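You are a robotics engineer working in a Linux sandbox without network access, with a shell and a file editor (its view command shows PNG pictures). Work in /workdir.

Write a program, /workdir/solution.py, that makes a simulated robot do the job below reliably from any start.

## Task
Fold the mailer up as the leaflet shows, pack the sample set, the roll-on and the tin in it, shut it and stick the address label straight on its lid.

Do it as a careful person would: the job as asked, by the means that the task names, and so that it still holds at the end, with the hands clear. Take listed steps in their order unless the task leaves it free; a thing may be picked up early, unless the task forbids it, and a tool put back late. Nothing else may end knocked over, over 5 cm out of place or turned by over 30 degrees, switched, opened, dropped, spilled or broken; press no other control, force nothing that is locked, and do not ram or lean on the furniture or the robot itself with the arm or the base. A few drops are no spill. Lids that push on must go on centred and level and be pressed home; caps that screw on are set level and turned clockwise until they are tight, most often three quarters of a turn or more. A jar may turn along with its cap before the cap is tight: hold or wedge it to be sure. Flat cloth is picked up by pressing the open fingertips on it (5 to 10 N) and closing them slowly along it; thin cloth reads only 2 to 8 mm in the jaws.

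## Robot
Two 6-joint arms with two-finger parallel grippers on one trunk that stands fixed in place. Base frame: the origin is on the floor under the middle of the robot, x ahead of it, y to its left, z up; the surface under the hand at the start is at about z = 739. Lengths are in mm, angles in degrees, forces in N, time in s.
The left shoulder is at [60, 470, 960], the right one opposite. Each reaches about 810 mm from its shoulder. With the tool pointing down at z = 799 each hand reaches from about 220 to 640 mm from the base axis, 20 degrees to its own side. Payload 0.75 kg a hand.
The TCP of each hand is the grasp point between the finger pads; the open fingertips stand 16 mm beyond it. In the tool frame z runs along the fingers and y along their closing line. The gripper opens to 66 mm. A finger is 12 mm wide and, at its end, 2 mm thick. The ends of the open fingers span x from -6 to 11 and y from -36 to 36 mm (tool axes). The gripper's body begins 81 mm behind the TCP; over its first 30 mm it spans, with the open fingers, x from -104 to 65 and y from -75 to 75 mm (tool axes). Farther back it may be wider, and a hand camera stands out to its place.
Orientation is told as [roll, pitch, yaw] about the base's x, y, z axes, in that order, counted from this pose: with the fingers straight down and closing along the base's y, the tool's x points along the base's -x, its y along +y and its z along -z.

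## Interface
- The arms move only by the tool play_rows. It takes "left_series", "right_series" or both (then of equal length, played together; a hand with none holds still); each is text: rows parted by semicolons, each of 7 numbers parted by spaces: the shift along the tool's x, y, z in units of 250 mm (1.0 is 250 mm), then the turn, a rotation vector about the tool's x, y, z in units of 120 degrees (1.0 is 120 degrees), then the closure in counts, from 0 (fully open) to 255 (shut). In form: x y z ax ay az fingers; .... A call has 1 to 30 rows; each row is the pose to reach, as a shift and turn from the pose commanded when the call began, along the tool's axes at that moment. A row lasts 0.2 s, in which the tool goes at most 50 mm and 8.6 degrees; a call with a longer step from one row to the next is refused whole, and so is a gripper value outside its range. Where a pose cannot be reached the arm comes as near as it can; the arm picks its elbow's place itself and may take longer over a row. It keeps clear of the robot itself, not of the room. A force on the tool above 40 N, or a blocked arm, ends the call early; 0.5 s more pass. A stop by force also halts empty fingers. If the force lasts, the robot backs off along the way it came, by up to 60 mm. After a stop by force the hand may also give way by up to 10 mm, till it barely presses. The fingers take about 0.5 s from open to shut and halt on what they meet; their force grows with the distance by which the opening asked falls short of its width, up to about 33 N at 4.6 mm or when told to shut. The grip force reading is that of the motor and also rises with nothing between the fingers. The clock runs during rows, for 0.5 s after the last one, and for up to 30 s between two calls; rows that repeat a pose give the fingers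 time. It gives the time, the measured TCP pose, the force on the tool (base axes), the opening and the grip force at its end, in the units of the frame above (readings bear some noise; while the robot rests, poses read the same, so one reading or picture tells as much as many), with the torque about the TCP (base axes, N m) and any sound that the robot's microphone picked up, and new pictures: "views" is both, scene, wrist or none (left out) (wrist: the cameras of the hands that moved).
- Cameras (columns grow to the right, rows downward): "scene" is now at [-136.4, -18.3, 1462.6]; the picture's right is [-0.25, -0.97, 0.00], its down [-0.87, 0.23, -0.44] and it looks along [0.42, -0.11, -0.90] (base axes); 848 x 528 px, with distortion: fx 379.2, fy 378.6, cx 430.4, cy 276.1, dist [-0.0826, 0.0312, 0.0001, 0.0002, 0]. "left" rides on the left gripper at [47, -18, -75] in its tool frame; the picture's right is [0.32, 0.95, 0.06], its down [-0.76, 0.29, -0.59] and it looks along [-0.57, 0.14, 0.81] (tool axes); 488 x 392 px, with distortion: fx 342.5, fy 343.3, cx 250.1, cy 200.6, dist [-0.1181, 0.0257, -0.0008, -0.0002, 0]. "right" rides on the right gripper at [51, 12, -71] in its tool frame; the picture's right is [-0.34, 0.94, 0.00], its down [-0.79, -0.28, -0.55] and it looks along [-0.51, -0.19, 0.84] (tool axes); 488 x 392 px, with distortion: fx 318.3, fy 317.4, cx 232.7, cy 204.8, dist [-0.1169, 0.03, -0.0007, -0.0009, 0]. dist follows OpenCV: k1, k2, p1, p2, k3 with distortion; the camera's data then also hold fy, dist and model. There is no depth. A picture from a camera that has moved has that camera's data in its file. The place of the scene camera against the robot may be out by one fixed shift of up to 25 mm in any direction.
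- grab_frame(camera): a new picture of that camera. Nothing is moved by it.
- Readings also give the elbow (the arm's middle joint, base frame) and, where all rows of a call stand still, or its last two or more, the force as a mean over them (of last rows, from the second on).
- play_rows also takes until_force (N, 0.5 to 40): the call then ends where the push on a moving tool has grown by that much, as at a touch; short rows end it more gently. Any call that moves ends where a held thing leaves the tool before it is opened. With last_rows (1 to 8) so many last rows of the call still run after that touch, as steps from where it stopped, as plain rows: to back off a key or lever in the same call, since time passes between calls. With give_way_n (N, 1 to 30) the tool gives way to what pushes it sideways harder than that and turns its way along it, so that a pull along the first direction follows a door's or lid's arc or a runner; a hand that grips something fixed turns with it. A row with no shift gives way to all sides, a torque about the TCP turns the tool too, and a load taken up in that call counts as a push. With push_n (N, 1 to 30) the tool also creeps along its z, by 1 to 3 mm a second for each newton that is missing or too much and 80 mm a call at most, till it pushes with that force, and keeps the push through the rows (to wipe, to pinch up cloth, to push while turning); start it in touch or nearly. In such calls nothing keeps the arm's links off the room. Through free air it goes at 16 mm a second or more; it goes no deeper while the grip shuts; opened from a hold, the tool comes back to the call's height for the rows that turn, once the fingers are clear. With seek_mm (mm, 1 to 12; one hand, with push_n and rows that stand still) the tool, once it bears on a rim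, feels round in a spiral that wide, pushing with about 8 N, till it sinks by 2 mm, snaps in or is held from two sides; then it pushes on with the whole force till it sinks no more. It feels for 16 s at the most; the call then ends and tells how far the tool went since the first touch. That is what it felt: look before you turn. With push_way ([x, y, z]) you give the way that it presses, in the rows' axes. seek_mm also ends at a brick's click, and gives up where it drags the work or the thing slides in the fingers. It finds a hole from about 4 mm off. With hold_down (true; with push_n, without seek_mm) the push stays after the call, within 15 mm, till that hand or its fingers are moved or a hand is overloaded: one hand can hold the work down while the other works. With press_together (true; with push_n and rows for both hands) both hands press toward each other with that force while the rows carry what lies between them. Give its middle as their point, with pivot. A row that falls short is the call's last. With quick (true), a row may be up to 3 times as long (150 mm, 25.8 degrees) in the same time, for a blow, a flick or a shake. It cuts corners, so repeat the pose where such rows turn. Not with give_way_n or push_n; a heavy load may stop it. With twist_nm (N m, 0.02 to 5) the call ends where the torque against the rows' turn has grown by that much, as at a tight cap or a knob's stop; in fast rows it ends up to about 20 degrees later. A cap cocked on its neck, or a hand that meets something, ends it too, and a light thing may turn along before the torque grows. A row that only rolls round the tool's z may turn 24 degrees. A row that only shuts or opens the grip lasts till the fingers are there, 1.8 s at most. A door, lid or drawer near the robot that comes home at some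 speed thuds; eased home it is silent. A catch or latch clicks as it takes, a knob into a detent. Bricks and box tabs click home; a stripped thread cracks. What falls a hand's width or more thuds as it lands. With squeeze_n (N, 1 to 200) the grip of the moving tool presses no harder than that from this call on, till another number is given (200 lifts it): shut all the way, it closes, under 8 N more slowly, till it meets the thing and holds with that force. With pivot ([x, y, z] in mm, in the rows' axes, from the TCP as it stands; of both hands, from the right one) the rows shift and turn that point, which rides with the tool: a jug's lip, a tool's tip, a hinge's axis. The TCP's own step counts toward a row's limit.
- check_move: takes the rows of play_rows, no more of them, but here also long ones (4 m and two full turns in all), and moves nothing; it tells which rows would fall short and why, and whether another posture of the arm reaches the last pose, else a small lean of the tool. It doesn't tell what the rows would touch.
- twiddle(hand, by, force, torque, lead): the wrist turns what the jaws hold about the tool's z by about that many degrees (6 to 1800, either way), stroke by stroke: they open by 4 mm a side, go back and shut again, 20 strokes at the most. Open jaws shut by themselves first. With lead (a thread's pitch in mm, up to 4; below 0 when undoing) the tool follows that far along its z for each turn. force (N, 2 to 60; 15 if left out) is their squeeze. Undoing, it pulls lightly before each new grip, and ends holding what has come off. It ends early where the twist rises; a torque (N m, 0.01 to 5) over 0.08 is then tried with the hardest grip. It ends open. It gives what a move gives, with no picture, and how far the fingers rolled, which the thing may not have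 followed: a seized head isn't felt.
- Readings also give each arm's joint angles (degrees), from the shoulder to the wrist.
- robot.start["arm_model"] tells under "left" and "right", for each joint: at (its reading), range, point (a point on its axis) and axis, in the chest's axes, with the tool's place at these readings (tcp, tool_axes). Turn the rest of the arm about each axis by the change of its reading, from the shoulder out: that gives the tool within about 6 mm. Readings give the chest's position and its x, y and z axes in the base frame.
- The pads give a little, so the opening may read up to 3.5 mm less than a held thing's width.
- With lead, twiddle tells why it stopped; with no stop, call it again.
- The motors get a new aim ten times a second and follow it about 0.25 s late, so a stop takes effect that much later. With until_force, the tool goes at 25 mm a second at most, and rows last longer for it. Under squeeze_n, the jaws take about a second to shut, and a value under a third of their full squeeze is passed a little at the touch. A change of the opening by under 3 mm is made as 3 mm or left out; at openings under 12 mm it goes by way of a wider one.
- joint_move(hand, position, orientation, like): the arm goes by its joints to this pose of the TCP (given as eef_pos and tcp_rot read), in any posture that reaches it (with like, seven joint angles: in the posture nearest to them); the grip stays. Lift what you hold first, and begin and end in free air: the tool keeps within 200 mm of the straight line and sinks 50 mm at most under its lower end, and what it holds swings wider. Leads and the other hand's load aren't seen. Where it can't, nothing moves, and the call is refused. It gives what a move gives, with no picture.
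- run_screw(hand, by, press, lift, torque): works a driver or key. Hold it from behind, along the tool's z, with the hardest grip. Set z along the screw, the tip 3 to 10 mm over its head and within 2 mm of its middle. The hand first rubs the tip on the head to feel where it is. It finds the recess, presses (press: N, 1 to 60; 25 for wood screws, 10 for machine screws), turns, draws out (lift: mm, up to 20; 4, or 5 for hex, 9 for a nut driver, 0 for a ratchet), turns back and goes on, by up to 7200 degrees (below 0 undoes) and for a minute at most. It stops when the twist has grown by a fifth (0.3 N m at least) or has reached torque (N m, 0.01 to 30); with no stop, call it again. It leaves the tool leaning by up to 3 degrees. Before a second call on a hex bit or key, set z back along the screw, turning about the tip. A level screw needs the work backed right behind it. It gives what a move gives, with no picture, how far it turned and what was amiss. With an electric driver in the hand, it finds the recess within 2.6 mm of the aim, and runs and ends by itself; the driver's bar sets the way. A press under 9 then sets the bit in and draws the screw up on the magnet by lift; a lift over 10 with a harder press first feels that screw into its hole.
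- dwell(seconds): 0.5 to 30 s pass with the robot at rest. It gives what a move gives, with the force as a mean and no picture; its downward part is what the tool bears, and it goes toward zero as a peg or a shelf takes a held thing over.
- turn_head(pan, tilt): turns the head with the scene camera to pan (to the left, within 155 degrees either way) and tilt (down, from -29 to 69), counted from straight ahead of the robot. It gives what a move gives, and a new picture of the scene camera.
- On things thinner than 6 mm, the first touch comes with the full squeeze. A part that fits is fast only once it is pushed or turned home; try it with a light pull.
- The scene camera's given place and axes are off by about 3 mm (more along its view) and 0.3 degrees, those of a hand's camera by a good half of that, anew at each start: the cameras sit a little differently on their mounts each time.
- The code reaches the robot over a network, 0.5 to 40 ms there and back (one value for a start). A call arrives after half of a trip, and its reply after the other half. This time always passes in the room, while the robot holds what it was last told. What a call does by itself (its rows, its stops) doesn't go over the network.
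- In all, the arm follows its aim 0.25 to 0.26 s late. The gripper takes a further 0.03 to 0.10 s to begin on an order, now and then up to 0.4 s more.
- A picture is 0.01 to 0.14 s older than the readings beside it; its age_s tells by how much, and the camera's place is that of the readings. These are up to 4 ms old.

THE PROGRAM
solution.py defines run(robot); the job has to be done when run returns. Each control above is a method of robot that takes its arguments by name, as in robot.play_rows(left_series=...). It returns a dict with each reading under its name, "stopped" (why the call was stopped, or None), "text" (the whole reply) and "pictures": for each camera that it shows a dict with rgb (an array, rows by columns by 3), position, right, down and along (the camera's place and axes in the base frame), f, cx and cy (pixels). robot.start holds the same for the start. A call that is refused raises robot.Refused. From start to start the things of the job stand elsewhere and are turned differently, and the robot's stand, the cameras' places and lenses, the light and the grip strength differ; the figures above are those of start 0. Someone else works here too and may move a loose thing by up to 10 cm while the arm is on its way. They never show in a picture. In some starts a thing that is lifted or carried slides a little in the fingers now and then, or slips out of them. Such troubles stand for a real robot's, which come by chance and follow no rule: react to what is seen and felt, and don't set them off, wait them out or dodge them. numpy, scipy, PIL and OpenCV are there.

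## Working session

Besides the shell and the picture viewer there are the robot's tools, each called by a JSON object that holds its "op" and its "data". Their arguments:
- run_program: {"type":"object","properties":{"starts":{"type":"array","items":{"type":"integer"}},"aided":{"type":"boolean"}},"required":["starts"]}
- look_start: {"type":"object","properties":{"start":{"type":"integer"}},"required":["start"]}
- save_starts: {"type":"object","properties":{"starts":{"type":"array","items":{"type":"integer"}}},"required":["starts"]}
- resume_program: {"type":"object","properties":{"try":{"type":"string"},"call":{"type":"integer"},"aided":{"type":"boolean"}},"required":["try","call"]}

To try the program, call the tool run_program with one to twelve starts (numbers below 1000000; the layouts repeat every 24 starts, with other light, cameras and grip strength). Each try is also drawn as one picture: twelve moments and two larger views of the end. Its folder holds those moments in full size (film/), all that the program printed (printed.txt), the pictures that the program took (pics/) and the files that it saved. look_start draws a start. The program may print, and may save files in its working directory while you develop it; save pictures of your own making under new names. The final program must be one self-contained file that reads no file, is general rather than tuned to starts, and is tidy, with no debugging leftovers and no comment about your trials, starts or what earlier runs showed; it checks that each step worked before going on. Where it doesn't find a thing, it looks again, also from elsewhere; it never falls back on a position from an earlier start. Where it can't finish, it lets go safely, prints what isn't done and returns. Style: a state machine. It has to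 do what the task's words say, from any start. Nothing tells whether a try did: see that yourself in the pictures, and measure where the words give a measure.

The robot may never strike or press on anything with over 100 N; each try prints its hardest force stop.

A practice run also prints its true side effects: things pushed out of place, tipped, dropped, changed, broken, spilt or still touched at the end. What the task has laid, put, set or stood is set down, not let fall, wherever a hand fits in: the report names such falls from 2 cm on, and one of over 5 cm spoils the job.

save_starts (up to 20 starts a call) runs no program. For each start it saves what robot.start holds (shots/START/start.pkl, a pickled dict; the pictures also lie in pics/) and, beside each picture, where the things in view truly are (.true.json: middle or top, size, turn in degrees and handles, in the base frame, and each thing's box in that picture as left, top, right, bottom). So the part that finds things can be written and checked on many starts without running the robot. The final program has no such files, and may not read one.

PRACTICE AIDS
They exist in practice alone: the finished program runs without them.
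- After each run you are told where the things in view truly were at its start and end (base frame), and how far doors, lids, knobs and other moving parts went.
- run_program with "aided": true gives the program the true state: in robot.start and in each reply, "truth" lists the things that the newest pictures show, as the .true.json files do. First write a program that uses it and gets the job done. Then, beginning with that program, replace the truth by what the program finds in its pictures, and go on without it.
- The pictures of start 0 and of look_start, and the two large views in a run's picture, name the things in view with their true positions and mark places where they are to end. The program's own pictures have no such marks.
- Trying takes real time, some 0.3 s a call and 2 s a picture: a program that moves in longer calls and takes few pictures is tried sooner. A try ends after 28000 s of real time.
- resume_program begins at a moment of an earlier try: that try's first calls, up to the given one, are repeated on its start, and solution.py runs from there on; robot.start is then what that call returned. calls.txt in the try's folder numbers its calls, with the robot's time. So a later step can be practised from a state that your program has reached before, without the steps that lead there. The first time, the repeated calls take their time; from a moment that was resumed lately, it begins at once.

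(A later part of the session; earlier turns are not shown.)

```bash
cd /workdir/dev && cut -c1-200 $(./last)/out.txt
```

```text
## 0 0s MEASURE 
  1 2s clear_view:37 (262 -52 y-36) samp(572,109,8 y55 t0) roll(447,184,8 y-39 t0) tin(259,183,8 y109 t0) addr(542,-378,76 y-79 t0) q 6,-14,120,0,74,7
  2 4s clear_view:37  q 7,-14,120,0,73,6
  3 5s find_blank:42 
# sights left 11
# sights right 11
# gauge 2,-2
# 87 measure:63 (264 -54 y-36)  ERR 0,0,0 
## 87 127s SURVEY 
# 088_scene sample set (576 107 y55) ERR 2,-1,0
# 089_scene roll-on (452 181 y-39) ERR 3,-1,0
# 090_scene tin (263 181 y0) ERR 1,0,0
# 091_scene address label (542 -380 y10) ERR -3,-1,-1
## 92 127s LAY_OUT 
  93 134s come_over:94 (264 -54 y-36) samp(574,107,8 y55 t0) roll(449,182,8 y-39 t0) tin(261,181,8 y109 t0) addr(544,-380,76 y-79 t0) q 40,19,85,1,97,1
  94 136s come_over:95  [L lag -3,-1,2 F -7,6,1 o66]
# 096_left roll-on (451 182 y-39) ERR 1,-1,0
  97 138s carry:145  [L lag 0,1,2 F 6,-6,-4 o48]
  98 139s carry:146  [L lag -3,3,-2 F -4,3,2 o48]
  99 140s carry:148 roll(450,183,8 y-39 t0) [L lag 0,2,-1 F -3,2,4 o32]
  100 147s carry:151 roll(511,244,44 y125 t1) [L lag 0,2,0 F 6,-3,-3 o31]
  101 148s carry:152 roll(508,244,8 y125 t0) [L lag -2,1,0 F -6,3,7 o31]
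  102 149s carry:154  [L lag -1,1,-1 F -6,2,2 o41]
  103 150s park:165  [L lag 1,2,2 F 6,-3,-2 o66]
# 105_left roll-on (511 243 y-55) ERR 3,-1,0
  106 154s park:167  [L lag 1,2,2 F 4,-2,0 o66]
## 106 154s LAY_OUT 
  107 157s come_over:94  q 25,12,99,30,83,59
  108 158s come_over:95  [L lag -2,0,0 F -4,2,1 o66]
# 110_left tin (263 182 y0) ERR 2,1,0
  111 161s carry:145  [L lag -3,2,0 F 0,0,2 o66]
  112 162s carry:146  [L lag -2,1,0 F -2,3,3 o66]
  113 163s carry:148 tin(262,180,8 y109 t0) [L lag 1,-1,0 F -1,1,2 o48]
  114 168s carry:151 tin(606,236,44 y-161 t0) [L lag 2,3,0 F -7,2,1 o45]
  115 169s carry:152 tin(607,234,8 y-161 t0) [L lag 3,1,1 F -6,3,2 o45]
  116 170s carry:154  [L lag 2,1,0 F 2,-1,1 o58]
  117 171s park:165  [L lag 2,2,1 F 7,-2,-2 o66]
# 119_left tin (610 232 y0) ERR 2,-2,0
  120 175s park:167  [L lag 1,-2,0 F 4,-3,0 o66]
## 120 175s LAY_OUT 
  121 178s slide_blank:120  q 40,5,103,0,71,6
  122 180s slide_blank:120  q 24,-3,113,1,73,58
  123 183s touch_down:98  [L lag -3,1,-1 F 0,2,8 o0] [R lag -3,-1,-1 F -2,-1,8 o0]
  124 184s touch_down:99  [L lag 0,0,0 F 6,-5,5 o0] [R lag 0,0,0 F 2,0,15 o0]
  125 188s drag:107 (300 -63 y-3) [L lag -4,1,0 F 6,-4,1 o0] [R lag -1,1,0 F -7,-4,11 o0]
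  126 191s slide_blank:124  [L lag 3,2,-2 F 5,-4,0 o0] [R lag 0,-1,1 F 4,2,0 o0]
# 127 slide_blank:125 (300 -63 y-3)  ERR 0,0,0 
## 127 191s LAY_OUT 
## 127 191s START_SIDE_WALLS 
  128 193s crank:170  q 36,3,107,11,64,29
  129 194s crank:170  [L lag -4,2,0 F 1,0,2 o66]
# 132 crank:170 (300 -63 y-3)  ERR 0,0,0 
  133 197s crank:170  q 17,-5,116,13,68,14
  134 198s crank:170  [R lag 0,0,0 F 1,0,2 o66]
# 137 crank:170 (300 -63 y-3)  ERR 0,0,0 
  138 201s crank:171  [L lag -3,1,0 F -1,1,12 o66] [R lag -3,0,-1 F 2,-2,16 o66]
  139 203s crank:172 (301 -70 y-2) [L lag -1,-4,1 F -1,5,0 o66] [R lag -2,-10,0 F -8,-18,21 o66]
  140 206s crank:173 (302 -63 y-3) [L lag -7,-1,-5 F -2,4,1 o66] [R lag -3,1,-2 F 0,-1,-3 o66]
  141 207s crank:174  [L lag 1,0,-2 F 0,-1,3 o66] [R lag -2,0,1 F 1,1,3 o66]
  142 209s crank:176  [L lag 1,1,-1 F 0,0,-3 o66]
# 145 crank:176 (302 -63 y-3) liw:-0 ERR 0,0,0 
  146 212s crank:176  [L lag 1,2,0 F 0,0,-3 o66]
  147 214s crank:176  [R lag 1,0,2 F 1,0,-2 o66]
# 150 crank:176 (302 -63 y-3) riw:-0 ERR 0,0,0 
  151 218s crank:176  [R lag -1,2,0 F 0,0,-4 o66]START_SIDE_WALLS: the left inner wall stands at -0 degrees
#! recover
  152 218s release:86  [L lag 0,2,-1 F 5,-4,0 o66]
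  153 219s release:88  [L lag 0,1,0 F -3,3,-1 o66]
  154 220s release:86  [R lag 1,0,2 F 1,-1,-3 o66]
  155 221s release:88  [R lag 0,1,1 F 4,1,1 o66]
## 155 221s START_SIDE_WALLS 
  156 222s crank:170  q 36,2,108,11,63,29
  157 224s crank:170  [L lag -3,-1,-1 F 0,0,2 o66]
# 160 crank:170 (302 -63 y-3)  ERR 0,0,0 
  161 226s crank:170  q 17,-6,117,13,68,13
  162 227s crank:170  [R lag -1,-1,1 F 1,-1,2 o66]
# 165 crank:170 (302 -63 y-3)  ERR 0,0,0 
  166 231s crank:171  [L lag -3,2,0 F 0,0,9 o66] [R lag 0,-2,0 F 0,-5,18 o66]
  167 233s crank:172 (302 -60 y-3) [L lag 1,6,0 F -4,13,10 o66] [R lag 0,0,1 F -1,-6,2 o66]
  168 235s crank:173 (303 -63 y-3) liw:1 [L lag -6,-1,-5 F -3,4,0 o66] [R lag -3,2,-1 F 0,-1,-4 o66]
  169 237s crank:174  [L lag 0,1,-1 F 1,-1,3 o66] [R lag -1,0,-1 F 0,1,1 o66]
  170 238s crank:176  [L lag 2,-1,2 F 2,0,-4 o66]
# 173 crank:176 (303 -63 y-3) liw:1 ERR 0,0,0 
  174 242s crank:176  [L lag 0,1,1 F 0,0,-3 o66]
  175 243s crank:176  [R lag 1,1,1 F 0,-1,-4 o66]
# 178 crank:176 (303 -63 y-3) riw:0 ERR 0,0,0 
  179 247s crank:176  [R lag 0,1,3 F 1,1,-2 o66]START_SIDE_WALLS: the left inner wall stands at 1 degrees
#! recover
  180 248s release:86  [L lag 0,0,2 F 4,-4,0 o66]
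  181 249s release:88  [L lag 0,0,0 F -1,2,0 o66]
  182 250s release:86  [R lag 0,-1,3 F 1,0,-2 o66]
  183 251s release:88  [R lag -1,1,1 F 0,1,2 o66]
## 183 251s START_SIDE_WALLS 
  184 252s crank:170  q 36,2,108,12,63,29
  185 253s crank:170  [L lag -2,1,-1 F 2,0,2 o66]
# 188 crank:170 (303 -63 y-3)  ERR 0,0,0 
  189 255s crank:170  q 17,-6,117,13,68,13
  190 257s crank:170  [R lag -1,-1,0 F 1,-1,1 o66]
# 193 crank:170 (303 -63 y-3)  ERR 0,0,0 
  194 260s crank:171  [L lag -3,2,0 F -1,2,9 o66] [R lag -2,-1,0 F 1,-3,16 o66]
  195 262s crank:172 (304 -67 y-3) liw:0 [L lag 1,-1,1 F 0,6,0 o66] [R lag 1,-7,0 F -4,-17,17 o66]
  196 265s crank:173 (307 -113 y-1) lwt:7 liw:7 rwt:3 riw:8 [L lag -7,-3,-5 F -2,4,1 o66] [R lag -4,1,-1 F 0,-2,-3 o66]
  197 266s crank:174  [L lag 1,1,0 F 0,0,3 o66] [R lag -1,-1,0 F -1,1,2 o66]
  198 267s crank:176  [L lag 1,2,1 F 0,0,-4 o66]
# 201 crank:176 (307 -113 y-1) lwt:7 liw:7 riw:8 ERR 0,50,-1 lwt-6 liw+126 riw-7
  202 271s crank:176  [L lag 1,1,1 F 0,0,-4 o66]
  203 272s crank:176  [R lag 2,1,2 F -1,0,-3 o66]
# 206 crank:176 (307 -113 y-1) riw:8 ERR 0,-1,0 
  207 276s crank:176  [R lag -2,-2,1 F 1,2,-3 o66]START_SIDE_WALLS: the left inner wall stands at 7 degrees
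#! recover
  208 277s release:86  [L lag 1,1,0 F 1,-1,-3 o66]
  209 278s release:88  [L lag 1,1,-1 F 5,-2,0 o66]
  210 279s release:86  [R lag -3,-2,0 F 4,2,0 o66]
  211 280s release:88  [R lag 0,-1,0 F -4,-2,-1 o66]
## 211 280s START_SIDE_WALLS 
  212 281s crank:170  q 36,2,108,11,63,31
  213 282s crank:170  [L lag 1,-2,1 F -3,4,0 o66]
# 216 crank:170 (307 -113 y-1)  ERR 0,0,0 
  217 284s crank:170  q 17,-6,117,13,68,11
  218 286s crank:170  [R lag -1,0,2 F 0,0,2 o66]
# 221 crank:170 (307 -113 y-1)  ERR 0,0,0 
  222 289s crank:171  [L lag -3,1,0 F 0,0,10 o66] [R lag -3,0,-1 F -2,-4,18 o66]
  223 291s crank:172 (308 -117 y0) [L lag -1,-7,2 F -1,3,0 o66] [R lag -1,-11,0 F -10,-20,24 o66]
  224 294s crank:173 (305 -120 y0) low:11 lwt:24 liw:23 row:11 rwt:19 riw:27 [L lag -4,2,-7 F -4,7,2 o66] [R lag -3,0,-2 F 0,-2,-3 o66]
  225 295s crank:174 (307 -113 y0) low:0 lwt:8 liw:7 lfe:1 lbe:1 row:0 rwt:5 riw:10 [L lag 1,3,0 F 1,0,2 o66] [R lag -1,-1,0 F 2,1,2 o66]
  226 296s crank:176  [L lag 2,2,2 F 1,0,-3 o66]
# 229 crank:176 (307 -113 y0) liw:7 ERR 0,0,0 
  230 300s crank:176  [L lag 1,0,1 F -1,0,-3 o66]
  231 302s crank:176  [R lag 0,-1,1 F 0,0,-3 o66]
# 234 crank:176 (307 -113 y0) riw:10 ERR -1,-1,0 
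  235 306s crank:176  [R lag 0,-2,0 F -2,0,-2 o66]
## 235 306s START_BACK_WALL 
  236 308s hold_down:92  q 23,-3,113,1,73,111
  237 311s touch_down:98  [R lag -3,1,-1 F 1,0,9 o0]
  238 312s touch_down:99  [R lag 0,0,0 F 3,1,27 o0]
  239 313s crank:170  q 36,2,108,12,63,32
  240 315s crank:170  [L lag -3,1,0 F -5,6,0 o66]
# 243 crank:170 (307 -113 y0)  ERR -1,0,0 
  244 318s crank:171  [L lag -4,1,0 F 0,0,9 o66]
  245 320s crank:172  [L lag 1,2,0 F -5,11,0 o66]
  246 323s crank:173 (307 -114 y0) lbe:54 [L lag -10,-5,-9 F -4,8,1 o66]
  247 324s crank:174 lbe:23 [L lag 1,1,1 F 5,-7,-3 o66]
  248 325s crank:176  [L lag 3,0,3 F 1,0,-3 o66]
# 251 crank:176 (307 -114 y0) lbe:23 ERR -1,0,-1 
  252 330s crank:176  [L lag 1,1,2 F 4,-3,0 o66]
  253 331s release:86  [R lag 0,1,1 F 0,-2,-3 o0]
  254 334s release:88  [R lag 0,-1,0 F 4,3,0 o0]
  255 335s hold_down:92  q 24,-3,113,1,73,112
  256 338s touch_down:98  [R lag -2,-1,-1 F 0,0,9 o0]
  257 339s touch_down:99  [R lag 0,0,0 F 2,1,27 o0]
  258 340s lift_back_wall:193  q 25,-6,126,49,43,-3
  259 342s lift_back_wall:193  [L lag -2,-2,1 F -4,4,1 o66]
# 262 lift_back_wall:193 (307 -114 y0)  ERR -1,0,-1 
  263 345s lift_back_wall:194  [L lag 0,-1,1 F -3,3,3 o66]
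  264 349s lift_back_wall:195 lbe:50 [L lag 1,0,0 F -6,4,2 o2]
  265 353s lift_back_wall:196 (306 -114 y0) bw:78 lbe:25 [L lag 0,0,2 F 1,2,5 o2]
  266 361s lift_back_wall:197 
  267 364s lift_back_wall:198 bw:38 lbe:28 [L lag 1,0,0 F -4,3,2 o20]
  268 366s lift_back_wall:199  [L lag 0,0,0 F 4,-3,-4 o20]
# 271 lift_back_wall:199 (306 -114 y0) bw:38 lbe:28 ERR 0,0,-1 
  272 370s lift_back_wall:199  [L lag -1,2,-1 F 5,-1,-1 o20]
## 272 370s MOVE_UP 
  273 373s slide_blank:120  q 41,6,102,1,72,41
  274 374s release:86  [R lag 1,3,2 F 2,2,-3 o0]
  275 377s release:88  [R lag -1,1,2 F 0,1,-4 o0]
  276 378s slide_blank:120  q 24,-3,113,1,73,22
  277 382s touch_down:98  [L lag -1,-1,-1 F 3,-2,11 o0] [R lag -2,-1,-1 F 0,-1,12 o0]
  278 383s touch_down:99  [L lag 0,0,0 F -1,3,10 o0] [R lag 0,0,0 F 3,0,11 o0]
  279 387s drag:107 (382 23 y2) lwt:7 [L lag 2,5,0 F 4,-6,0 o0] [R lag 2,1,0 F -5,-8,9 o0]
  280 390s slide_blank:124 (382 24 y2) [L lag 0,0,0 F 4,-2,-1 o0] [R lag 1,-1,2 F 4,4,0 o0]
# 281 slide_blank:125 (382 24 y2)  ERR 1,-1,-1 MOVE_UP: the blank has not followed the fingers
#! recover
  282 391s release:86  [L lag -1,1,0 F 3,-2,-1 o16]
  283 392s release:88  [L lag 0,-1,1 F -3,2,-2 o16]
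  284 393s release:86  [R lag 1,0,2 F 0,1,-4 o16]
  285 394s release:88  [R lag 1,0,2 F 4,4,1 o16]
## 285 394s MOVE_UP 
  286 395s slide_blank:120  q 30,-2,112,0,70,32
  287 396s slide_blank:120  q 36,5,103,1,74,33
  288 399s touch_down:98  [L lag -3,0,-1 F -1,1,10 o0] [R lag -1,0,-1 F 0,0,6 o0]
  289 400s touch_down:99  [L lag 0,0,0 F -1,2,13 o0] [R lag 0,0,0 F 1,-1,10 o0]
  290 402s drag:107 (396 39 y0) [L lag 1,0,0 F -6,0,8 o0] [R lag 1,0,0 F -5,-7,7 o0]
  291 404s slide_blank:124  [L lag 2,1,-1 F 5,-2,0 o0] [R lag 1,0,0 F 4,4,0 o0]
# 292 slide_blank:125 (396 39 y0)  ERR 0,-1,-1 
## 292 404s START_FRONT_WALL 
  293 407s lift_front_wall:213  q 34,-8,122,11,43,-67
  294 409s lift_front_wall:213 bw:33 [R lag 1,1,2 F -2,-7,1 o66]
# 297 lift_front_wall:213 (396 39 y0) bw:33 ERR 0,-1,-1 
  298 412s lift_front_wall:214  q 17,-7,119,19,63,99
  299 414s lift_front_wall:214 lid:-1 [L lag -1,-1,1 F -5,4,0 o66]
# 302 lift_front_wall:214 (396 39 y0) bw:33 ERR 0,-1,-1 
  303 418s lift_front_wall:215  [R lag 0,-1,-1 F 0,1,1 o66]
  304 421s lift_front_wall:216 (397 39 y-1 t11) bw:31 lid:0 [L lag 2,-1,1 F -6,5,3 o66]
  305 422s lift_front_wall:217 (397 39 y-1 t10) [R lag -1,1,1 F -2,-6,2 o66]
  306 424s lift_front_wall:218 (397 39 y-1 t9) [L lag 0,0,2 F 6,-4,-4 o66]
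  307 428s lift_front_wall:220 (398 37 y-1) fw:60 low:1 [L lag -3,0,-1 F 4,-3,20 o0] [R lag 4,-2,0 F -2,2,-7 o66]
  308 432s lift_front_wall:223 fw:61
  309 434s lift_front_wall:224 fw:32 [R lag -1,3,5 F 1,0,-4 o66]
# 312 lift_front_wall:224 (398 37 y-1) fw:32 ERR 1,-1,0 
  313 439s lift_front_wall:224  [R lag -2,0,1 F 3,3,-1 o66]
## 313 439s FOLD_FRONT_WALL 
  314 440s release:86 low:0 [L lag 2,-2,3 F 0,0,-3 o0]
  315 443s release:88  [L lag 0,0,1 F 5,-2,0 o0]
  316 444s hold_down:92  q 17,-7,120,20,63,99
  317 447s touch_down:98 (399 37 y-1) [L lag -4,0,0 F -2,2,10 o66]
  318 448s touch_down:99  [L lag 0,0,0 F 3,-2,22 o66]
  319 449s fold_front_wall:240  q 33,-7,120,14,48,-68
  320 451s fold_front_wall:240  [R lag 0,1,0 F -2,-6,1 o66]
# 323 fold_front_wall:240 (399 37 y-1)  ERR 1,0,0 
  324 454s fold_front_wall:241  [R lag -1,0,-1 F 0,0,2 o66]
  325 460s fold_front_wall:242 (403 39 y1) fw:142 lfe:-10 rfe:-9 [R lag -2,3,11 F -8,-6,18 o29]
  326 468s fold_front_wall:243 fw:146 lfe:-23 rfe:-23
  327 471s fold_front_wall:245 fw:86 lfe:-9 rfe:-9 [R lag 0,0,5 F 0,0,-2 o30]
# 330 fold_front_wall:245 (403 39 y1) fw:86 lfe:-9 rfe:-9 ERR 2,-1,-1 
  331 478s fold_front_wall:245  [R lag 1,-1,2 F 3,3,-1 o30]
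## 331 478s FOLD_RIGHT_EARS 
  332 481s hold_down:92  q 37,5,102,1,74,124
  333 484s touch_down:98  [R lag -1,0,-1 F 2,2,12 o0]
  334 485s touch_down:99  [R lag 0,0,0 F 2,4,25 o0]
  335 486s release:86  [L lag 1,-1,2 F 0,-1,-4 o66]
  336 488s release:88  [L lag 1,1,0 F 3,-2,0 o66]
  337 492s hold_back_wall:260  q -6,1,134,-110,-75,108
  338 494s hold_back_wall:260  [L lag 0,1,1 F -5,1,2 o50]
# 341 hold_back_wall:260 (403 39 y1)  ERR 1,-1,-1 
  342 497s hold_back_wall:262  [L lag -2,-1,0 F -4,1,2 o50]
  343 500s hold_back_wall:263 (402 39 y1) bw:91 lid:1 lbe:7 [L lag 1,4,-2 F -3,5,3 o2]
  344 501s hold_back_wall:264  [L lag 1,0,0 F -3,1,10 o2]
  345 502s release:86 bw:90 [R lag 2,1,2 F 0,1,-3 o0]
  346 505s release:88  [R lag -1,0,2 F 3,4,0 o0]
  347 507s drag:107 (400 40 y1) bw:91 [L lag 2,0,0 F 9,-2,7 o2]
  348 508s slide_held:132 bw:90 [L lag 1,0,0 F -2,0,7 o2]
# 349 slide_held:134 (400 40 y1) lbe:7 ERR 1,-1,0 lbe-7
  350 512s roll_in:285  q 14,14,107,-127,-80,106
  351 514s roll_in:285 lbe:8 [R lag 0,-1,1 F -8,-4,2 o0]
# 354 roll_in:285 (400 40 y1) rbe:0 ERR 1,-1,0 
  355 517s roll_in:286  [R lag -2,0,-1 F 2,0,2 o0]
  356 523s roll_in:287 (404 43 y2) bw:89 rbe:143 rlw:2 [R lag 6,-5,-1 F -6,-9,3 o21]
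  357 532s roll_in:288 (404 43 y1) rbe:144
  358 533s roll_in:289 rbe:84 rlw:1 [R lag 1,-3,1 F 6,2,-4 o58]
# 361 roll_in:289 (404 43 y1) rbe:84 ERR 0,-1,0 
  362 538s roll_in:289  [R lag 0,0,0 F 4,1,-3 o58]
  363 542s twist:308  q 44,11,95,-10,84,143
  364 543s twist:308 bw:90 [R lag -1,0,-1 F -4,-7,-1 o32]
# 367 twist:308 (404 43 y1) rfe:-9 ERR 0,-1,0 
  368 553s twist:309 (406 41 y3) fw:83 lbe:6 rfe:137
  369 554s twist:309 (409 40 y4) fw:80 lbe:4 rfe:143 [R lag 10,-10,-1 F 2,0,-4 o3]
  370 562s twist:310 (409 40 y5) fw:79
  371 566s twist:313 (406 42 y2) lbe:7 rfe:85 [R lag -1,2,3 F 0,0,-4 o28]
# 374 twist:313 (406 42 y2) rfe:85 ERR 0,-1,0 rfe-85
  375 570s twist:313 fw:83 [R lag 0,-1,1 F 3,4,-1 o28]
## 375 570s ROLL_RIGHT_SIDE 
  376 574s raise_side:337  q 28,-3,117,-154,-49,13
  377 575s raise_side:337  [R lag 2,0,0 F -4,-3,1 o66]
# 380 raise_side:337 (406 42 y2)  ERR 0,-1,0 
  381 578s raise_side:338  [R lag -1,-1,-1 F 1,0,2 o66]
  382 581s raise_side:339 row:80 rwt:11 riw:15 rfe:88 [R lag 2,-2,0 F -4,-5,1 o66]
  383 583s raise_side:340 riw:11 [R lag 3,1,4 F -1,0,-2 o66]
# 386 raise_side:341 (406 42 y2) row:80 riw:11 ERR 0,-1,0 
  387 587s roll_side:353 row:35 rwt:6 [R lag 2,0,0 F -3,-1,3 o0]
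  388 594s roll_side:354 (406 43 y2) row:90 rwt:93 riw:71 rfe:90 rbe:90
  389 596s roll_side:354 row:89 rwt:94 riw:69 rfe:89 [R lag 5,2,3 F -2,-4,9 o14]
# 390 roll_side:356 (406 43 y2) rwt:94 riw:69 ERR 1,-1,0 riw+21
  391 598s latch_side:365 fw:85 row:90 rwt:93 riw:62 rfe:90 [R lag 2,-1,3 F -5,-9,4 o38]
  392 600s latch_side:366 lbe:8 rwt:70 riw:110 [R lag 1,0,-1 F 8,8,-1 o8]
  393 601s latch_side:367 rwt:69 riw:109 [R lag 2,0,1 F 2,1,-5 o13]
  394 603s latch_side:369 (406 44 y2) rwt:70 riw:110 [R lag 2,1,2 F 8,9,0 o9]
  395 604s latch_side:371 fw:86 rwt:81 riw:100 {'heard': 'click, click'} [R lag 0,0,-3 F -2,0,20 o9]
  396 604s latch_side:371 fw:87 riw:99 [R lag 0,0,-5 F 4,7,22 o9]
  397 613s latch_side:373 fw:88
  398 614s release:86  [R lag 1,3,3 F -1,0,-3 o25]
  399 617s release:88 (406 43 y2) [R lag 0,-3,1 F 4,3,1 o25]
# 400 roll_side:137 (406 43 y2)  ERR 1,0,-1 
## 400 617s FOLD_LEFT_EARS 
  401 619s drag:107 (379 -15 y-1) bw:91 lbe:7 [L lag 0,-1,0 F -3,4,10 o2]
  402 620s slide_held:132 (380 -15 y-1) bw:90 [L lag 1,0,0 F 1,-2,2 o2]
# 403 slide_held:134 (380 -15 y-1)  ERR 0,-1,0 
  404 624s hold_down:92  q 31,1,109,0,73,-150
  405 628s touch_down:98  [R lag -4,1,-1 F -2,-1,10 o0]
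  406 629s touch_down:99  [R lag 0,0,0 F 2,1,25 o0]
  407 630s release:86 lbe:15 [L lag 1,-1,3 F 0,0,-3 o18]
  408 632s release:88  [L lag -1,0,-2 F 4,0,-2 o18]
  409 634s roll_in:285  q 9,10,114,-128,-84,101
  410 636s roll_in:285  [L lag -1,0,0 F -7,1,2 o2]
# 413 roll_in:285 (380 -15 y-1) lbe:15 rwt:81 riw:99 ERR 0,-1,0 rwt+13 riw-29
  414 640s roll_in:286  [L lag -3,-3,-3 F 1,-1,2 o10]
  415 645s roll_in:287 (380 -16 y-1) lbe:148 llw:-2 [L lag 4,7,-2 F -5,9,2 o21]
  416 654s roll_in:288 bw:89 llw:-1
  417 655s roll_in:289 llw:0 [L lag 1,3,-1 F 5,-2,-5 o57]
# 420 roll_in:289 (380 -16 y-1) lbe:148 ERR 1,-1,0 
  421 660s roll_in:289 lid:0 lbe:86 [L lag 0,0,0 F 4,-1,-2 o57]FOLD_LEFT_EARS: the left back ear stands at 15 degrees
#! recover
  422 661s release:86  [L lag -1,1,-1 F 2,0,-2 o66]
  423 662s release:88  [L lag 0,0,1 F 0,-1,-4 o66]
## 423 662s FOLD_LEFT_EARS 
  424 663s roll_in:285  q 8,10,115,-126,-82,98
  425 665s roll_in:285  [L lag -1,-1,1 F -5,2,2 o10]
# 428 roll_in:285 (380 -16 y-1) lbe:86 ERR 0,-1,0 
  429 670s roll_in:286  [L lag -3,-1,0 F -4,3,3 o57]
  430 673s roll_in:287 lbe:149 llw:-4 [L lag 5,7,-3 F -5,8,3 o21]
  431 681s roll_in:288 (381 -16 y-1) lbe:148 llw:-3
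  432 683s roll_in:289 llw:-1 [L lag 2,1,-1 F 4,-2,-4 o58]
# 435 roll_in:289 (381 -16 y-1) lbe:148 ERR 0,-1,-1 
  436 688s roll_in:289 lbe:88 [L lag -1,0,-2 F 5,0,-2 o58]
  437 692s twist:308  q 41,7,102,-10,80,143
  438 694s twist:308  [L lag -1,0,1 F -2,5,0 o32]
# 441 twist:308 (381 -16 y-1) lfe:-9 ERR 0,0,0 
  442 703s twist:309 (380 -16 y-1) fw:87 lfe:139
  443 704s twist:309 (380 -16 y-2) fw:84 lfe:144 [L lag 3,2,-1 F 2,-5,-4 o3]
  444 712s twist:310 
  445 716s twist:313 (380 -15 y-1) fw:88 lfe:86 [L lag 0,-2,2 F 0,0,-3 o28]
# 448 twist:313 (380 -15 y-1) lfe:86 ERR 0,-1,-1 
  449 721s twist:313  [L lag -1,1,1 F 3,-3,0 o28]
## 449 721s ROLL_LEFT_SIDE 
  450 724s raise_side:337  q 24,-8,122,-153,-52,12
  451 726s raise_side:337  [L lag -3,-1,0 F 0,-1,2 o66]
# 454 raise_side:337 (380 -15 y-1)  ERR 1,-1,-1 
  455 728s raise_side:338  [L lag -1,2,0 F 0,-1,2 o66]
  456 732s raise_side:339 lwt:14 liw:12 lfe:89 [L lag 0,1,-2 F -4,4,1 o66]
  457 734s raise_side:340 liw:8 lfe:86 [L lag 1,-1,2 F 0,0,-3 o66]
# 460 raise_side:341 (380 -15 y-1) low:0 liw:8 ERR 0,-1,-1 
  461 738s roll_side:353 low:36 lwt:9 [L lag -1,1,0 F -3,1,3 o0]
  462 744s roll_side:354 (382 -16 y-1) low:90 lwt:82 liw:-18 lfe:90 lbe:90 STOPPED stopped in row 28 (left hand): the force on the tool passed its limit at 40 N (the reading [L lag 0,0,0 F 1,0,6 o16]R
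#! recover
  463 746s release:86 (383 -18 y-1) lwt:76 liw:-12 [L lag 1,2,-1 F 1,0,2 o32]
  464 748s release:88 lfe:86 lbe:88 [L lag -1,2,-6 F 4,-2,-2 o32]
## 464 748s ROLL_LEFT_SIDE 
  465 749s raise_side:337  q 24,-7,122,-153,-53,11
  466 751s raise_side:337 lwt:49 liw:-10 [L lag -1,-1,-1 F 0,0,2 o66]
# 469 raise_side:337 (383 -18 y-1) lwt:49 liw:-10 ERR 0,-1,-1 lwt-42 liw+18
  470 754s raise_side:338 low:48 [L lag -2,1,1 F 0,1,2 o66]
  471 757s raise_side:339 (382 -42 y4) lwt:54 [L lag 0,-1,0 F -4,4,0 o66]
  472 759s raise_side:340 (382 -43 y4) liw:-11 [L lag 3,0,3 F 0,-1,-3 o66]
# 475 raise_side:341 (382 -43 y4) low:48 liw:-11 ERR 1,24,-1 liw+76
  476 764s roll_side:353 low:45 lwt:46 [L lag 4,0,1 F -3,2,4 o0]
  477 771s roll_side:354 (390 -103 y13) low:52 lwt:58 liw:-9
  478 772s roll_side:354 (385 -105 y10) low:51 lwt:65 liw:-7 [L lag -1,4,-9 F -4,6,3 o0]
# 479 roll_side:356 (385 -105 y10) low:51 lwt:65 liw:-7 lfe:86 ERR 0,58,-1 low+39 lwt+25 liw+97
  480 774s latch_side:365 (384 -107 y9) low:50 {'left hand out of reach, approached as far as the arm can': 'row 1 (row 1: the arm would meet the other arm; short by 10.0 mm and 1.0 degrees)'} [L lag 
#! recover
  481 775s release:86 (376 -128 y3) low:46 lwt:63 liw:-12 lfe:85 lbe:87 [L lag 4,5,0 F -2,6,3 o38]
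  482 776s release:88  {'left hand out of reach, approached as far as the arm can': 'row 1 (row 1: the arm would meet the other arm; short by 37.0 mm and 1.0 degrees)'} [L lag 0,0,0 F -2,6,1 o38]letti

## 482 776s ROLL_LEFT_SIDE 
   REFUSED raise_side:337 joint_move was refused: it found no way there; nothing moved
   REFUSED raise_side:337 joint_move was refused: it found no way there; nothing movedROLL_LEFT_SIDE: joint_move was refused: it found no way there; nothing moved
#! recover
  483 777s release:86 (379 -131 y3) low:45 liw:-11 [L lag 3,5,0 F -3,13,4 o52]
  484 778s release:88  {'left hand out of reach, approached as far as the arm can': 'row 1 (row 1: the arm would meet the other arm; short by 39.0 mm and 1.0 degrees)'} [L lag 0,0,0 F -4,12,3 o52]lett

## 484 778s ROLL_LEFT_SIDE 
   REFUSED raise_side:337 joint_move was refused: it found no way there; nothing moved
   REFUSED raise_side:337 joint_move was refused: it found no way there; nothing movedROLL_LEFT_SIDE: joint_move was refused: it found no way there; nothing moved
#! recover
  485 779s release:86 (382 -135 y3) low:44 lwt:64 liw:-10 [L lag 3,3,0 F 0,8,3 o64]
  486 780s release:88  {'left hand out of reach, approached as far as the arm can': 'row 1 (row 1: the arm would meet the other arm; short by 40.0 mm and 1.0 degrees)'} [L lag 0,0,0 F 1,10,4 o64]letti

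  487 781s release:86 (390 -143 y5) low:46 lwt:56 [R lag 10,-3,12 F -4,-6,-13 o0]
  488 783s release:88 (386 -146 y4) low:49 lwt:51 STOPPED stopped in row 4 (right hand): the arm was blocked (hand on the other arm); the commanded  [R lag 0,0,0 F 2,2,0 o0]letting go: the move was st
```

```bash
cd /workdir && ls dev dev/src && wc dev/src/*.py
```

```text
dev:
S.py
__pycache__
blank.py
build.py
cal0.pkl
cal1.pkl
clr.py
core.py
crop.py
d1.py
d2.py
d3.py
des.py
e_.py
ed.py
exp.py
harness.py
l0.py
l1.py
lab.py
last
lines.pkl
loader.py
mont.py
o1
o2
old_hands3.py
old_hands7.py
old_harness7.py
p2.sh
pre1.py
q1.py
q2.py
q3.py
q4.py
show
sim.py
src
t1.py
t10.py
t11.py
t12.py
t13.py
t14.py
t15.py
t16.py
t17.py
t18.py
t19.py
t2.py
t20.py
t3.py
t4.py
t5.py
t6.py
t7.py
t8.py
t9.py
top.py
viz.py

dev/src:
10_core.py
15_pictures.py
20_mailer.py
30_motion.py
40_finding.py
50_eyes.py
60_hands.py
70_carrying.py
80_job.py
  148   507  4472 dev/src/10_core.py
  137   895  7046 dev/src/15_pictures.py
  155   899  7292 dev/src/20_mailer.py
  268  1376 11717 dev/src/30_motion.py
  190  1204  9924 dev/src/40_finding.py
  135   856  7284 dev/src/50_eyes.py
  414  2426 21842 dev/src/60_hands.py
  244  1412 13724 dev/src/70_carrying.py
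  202   635  7871 dev/src/80_job.py
 1893 10210 91172 total
```

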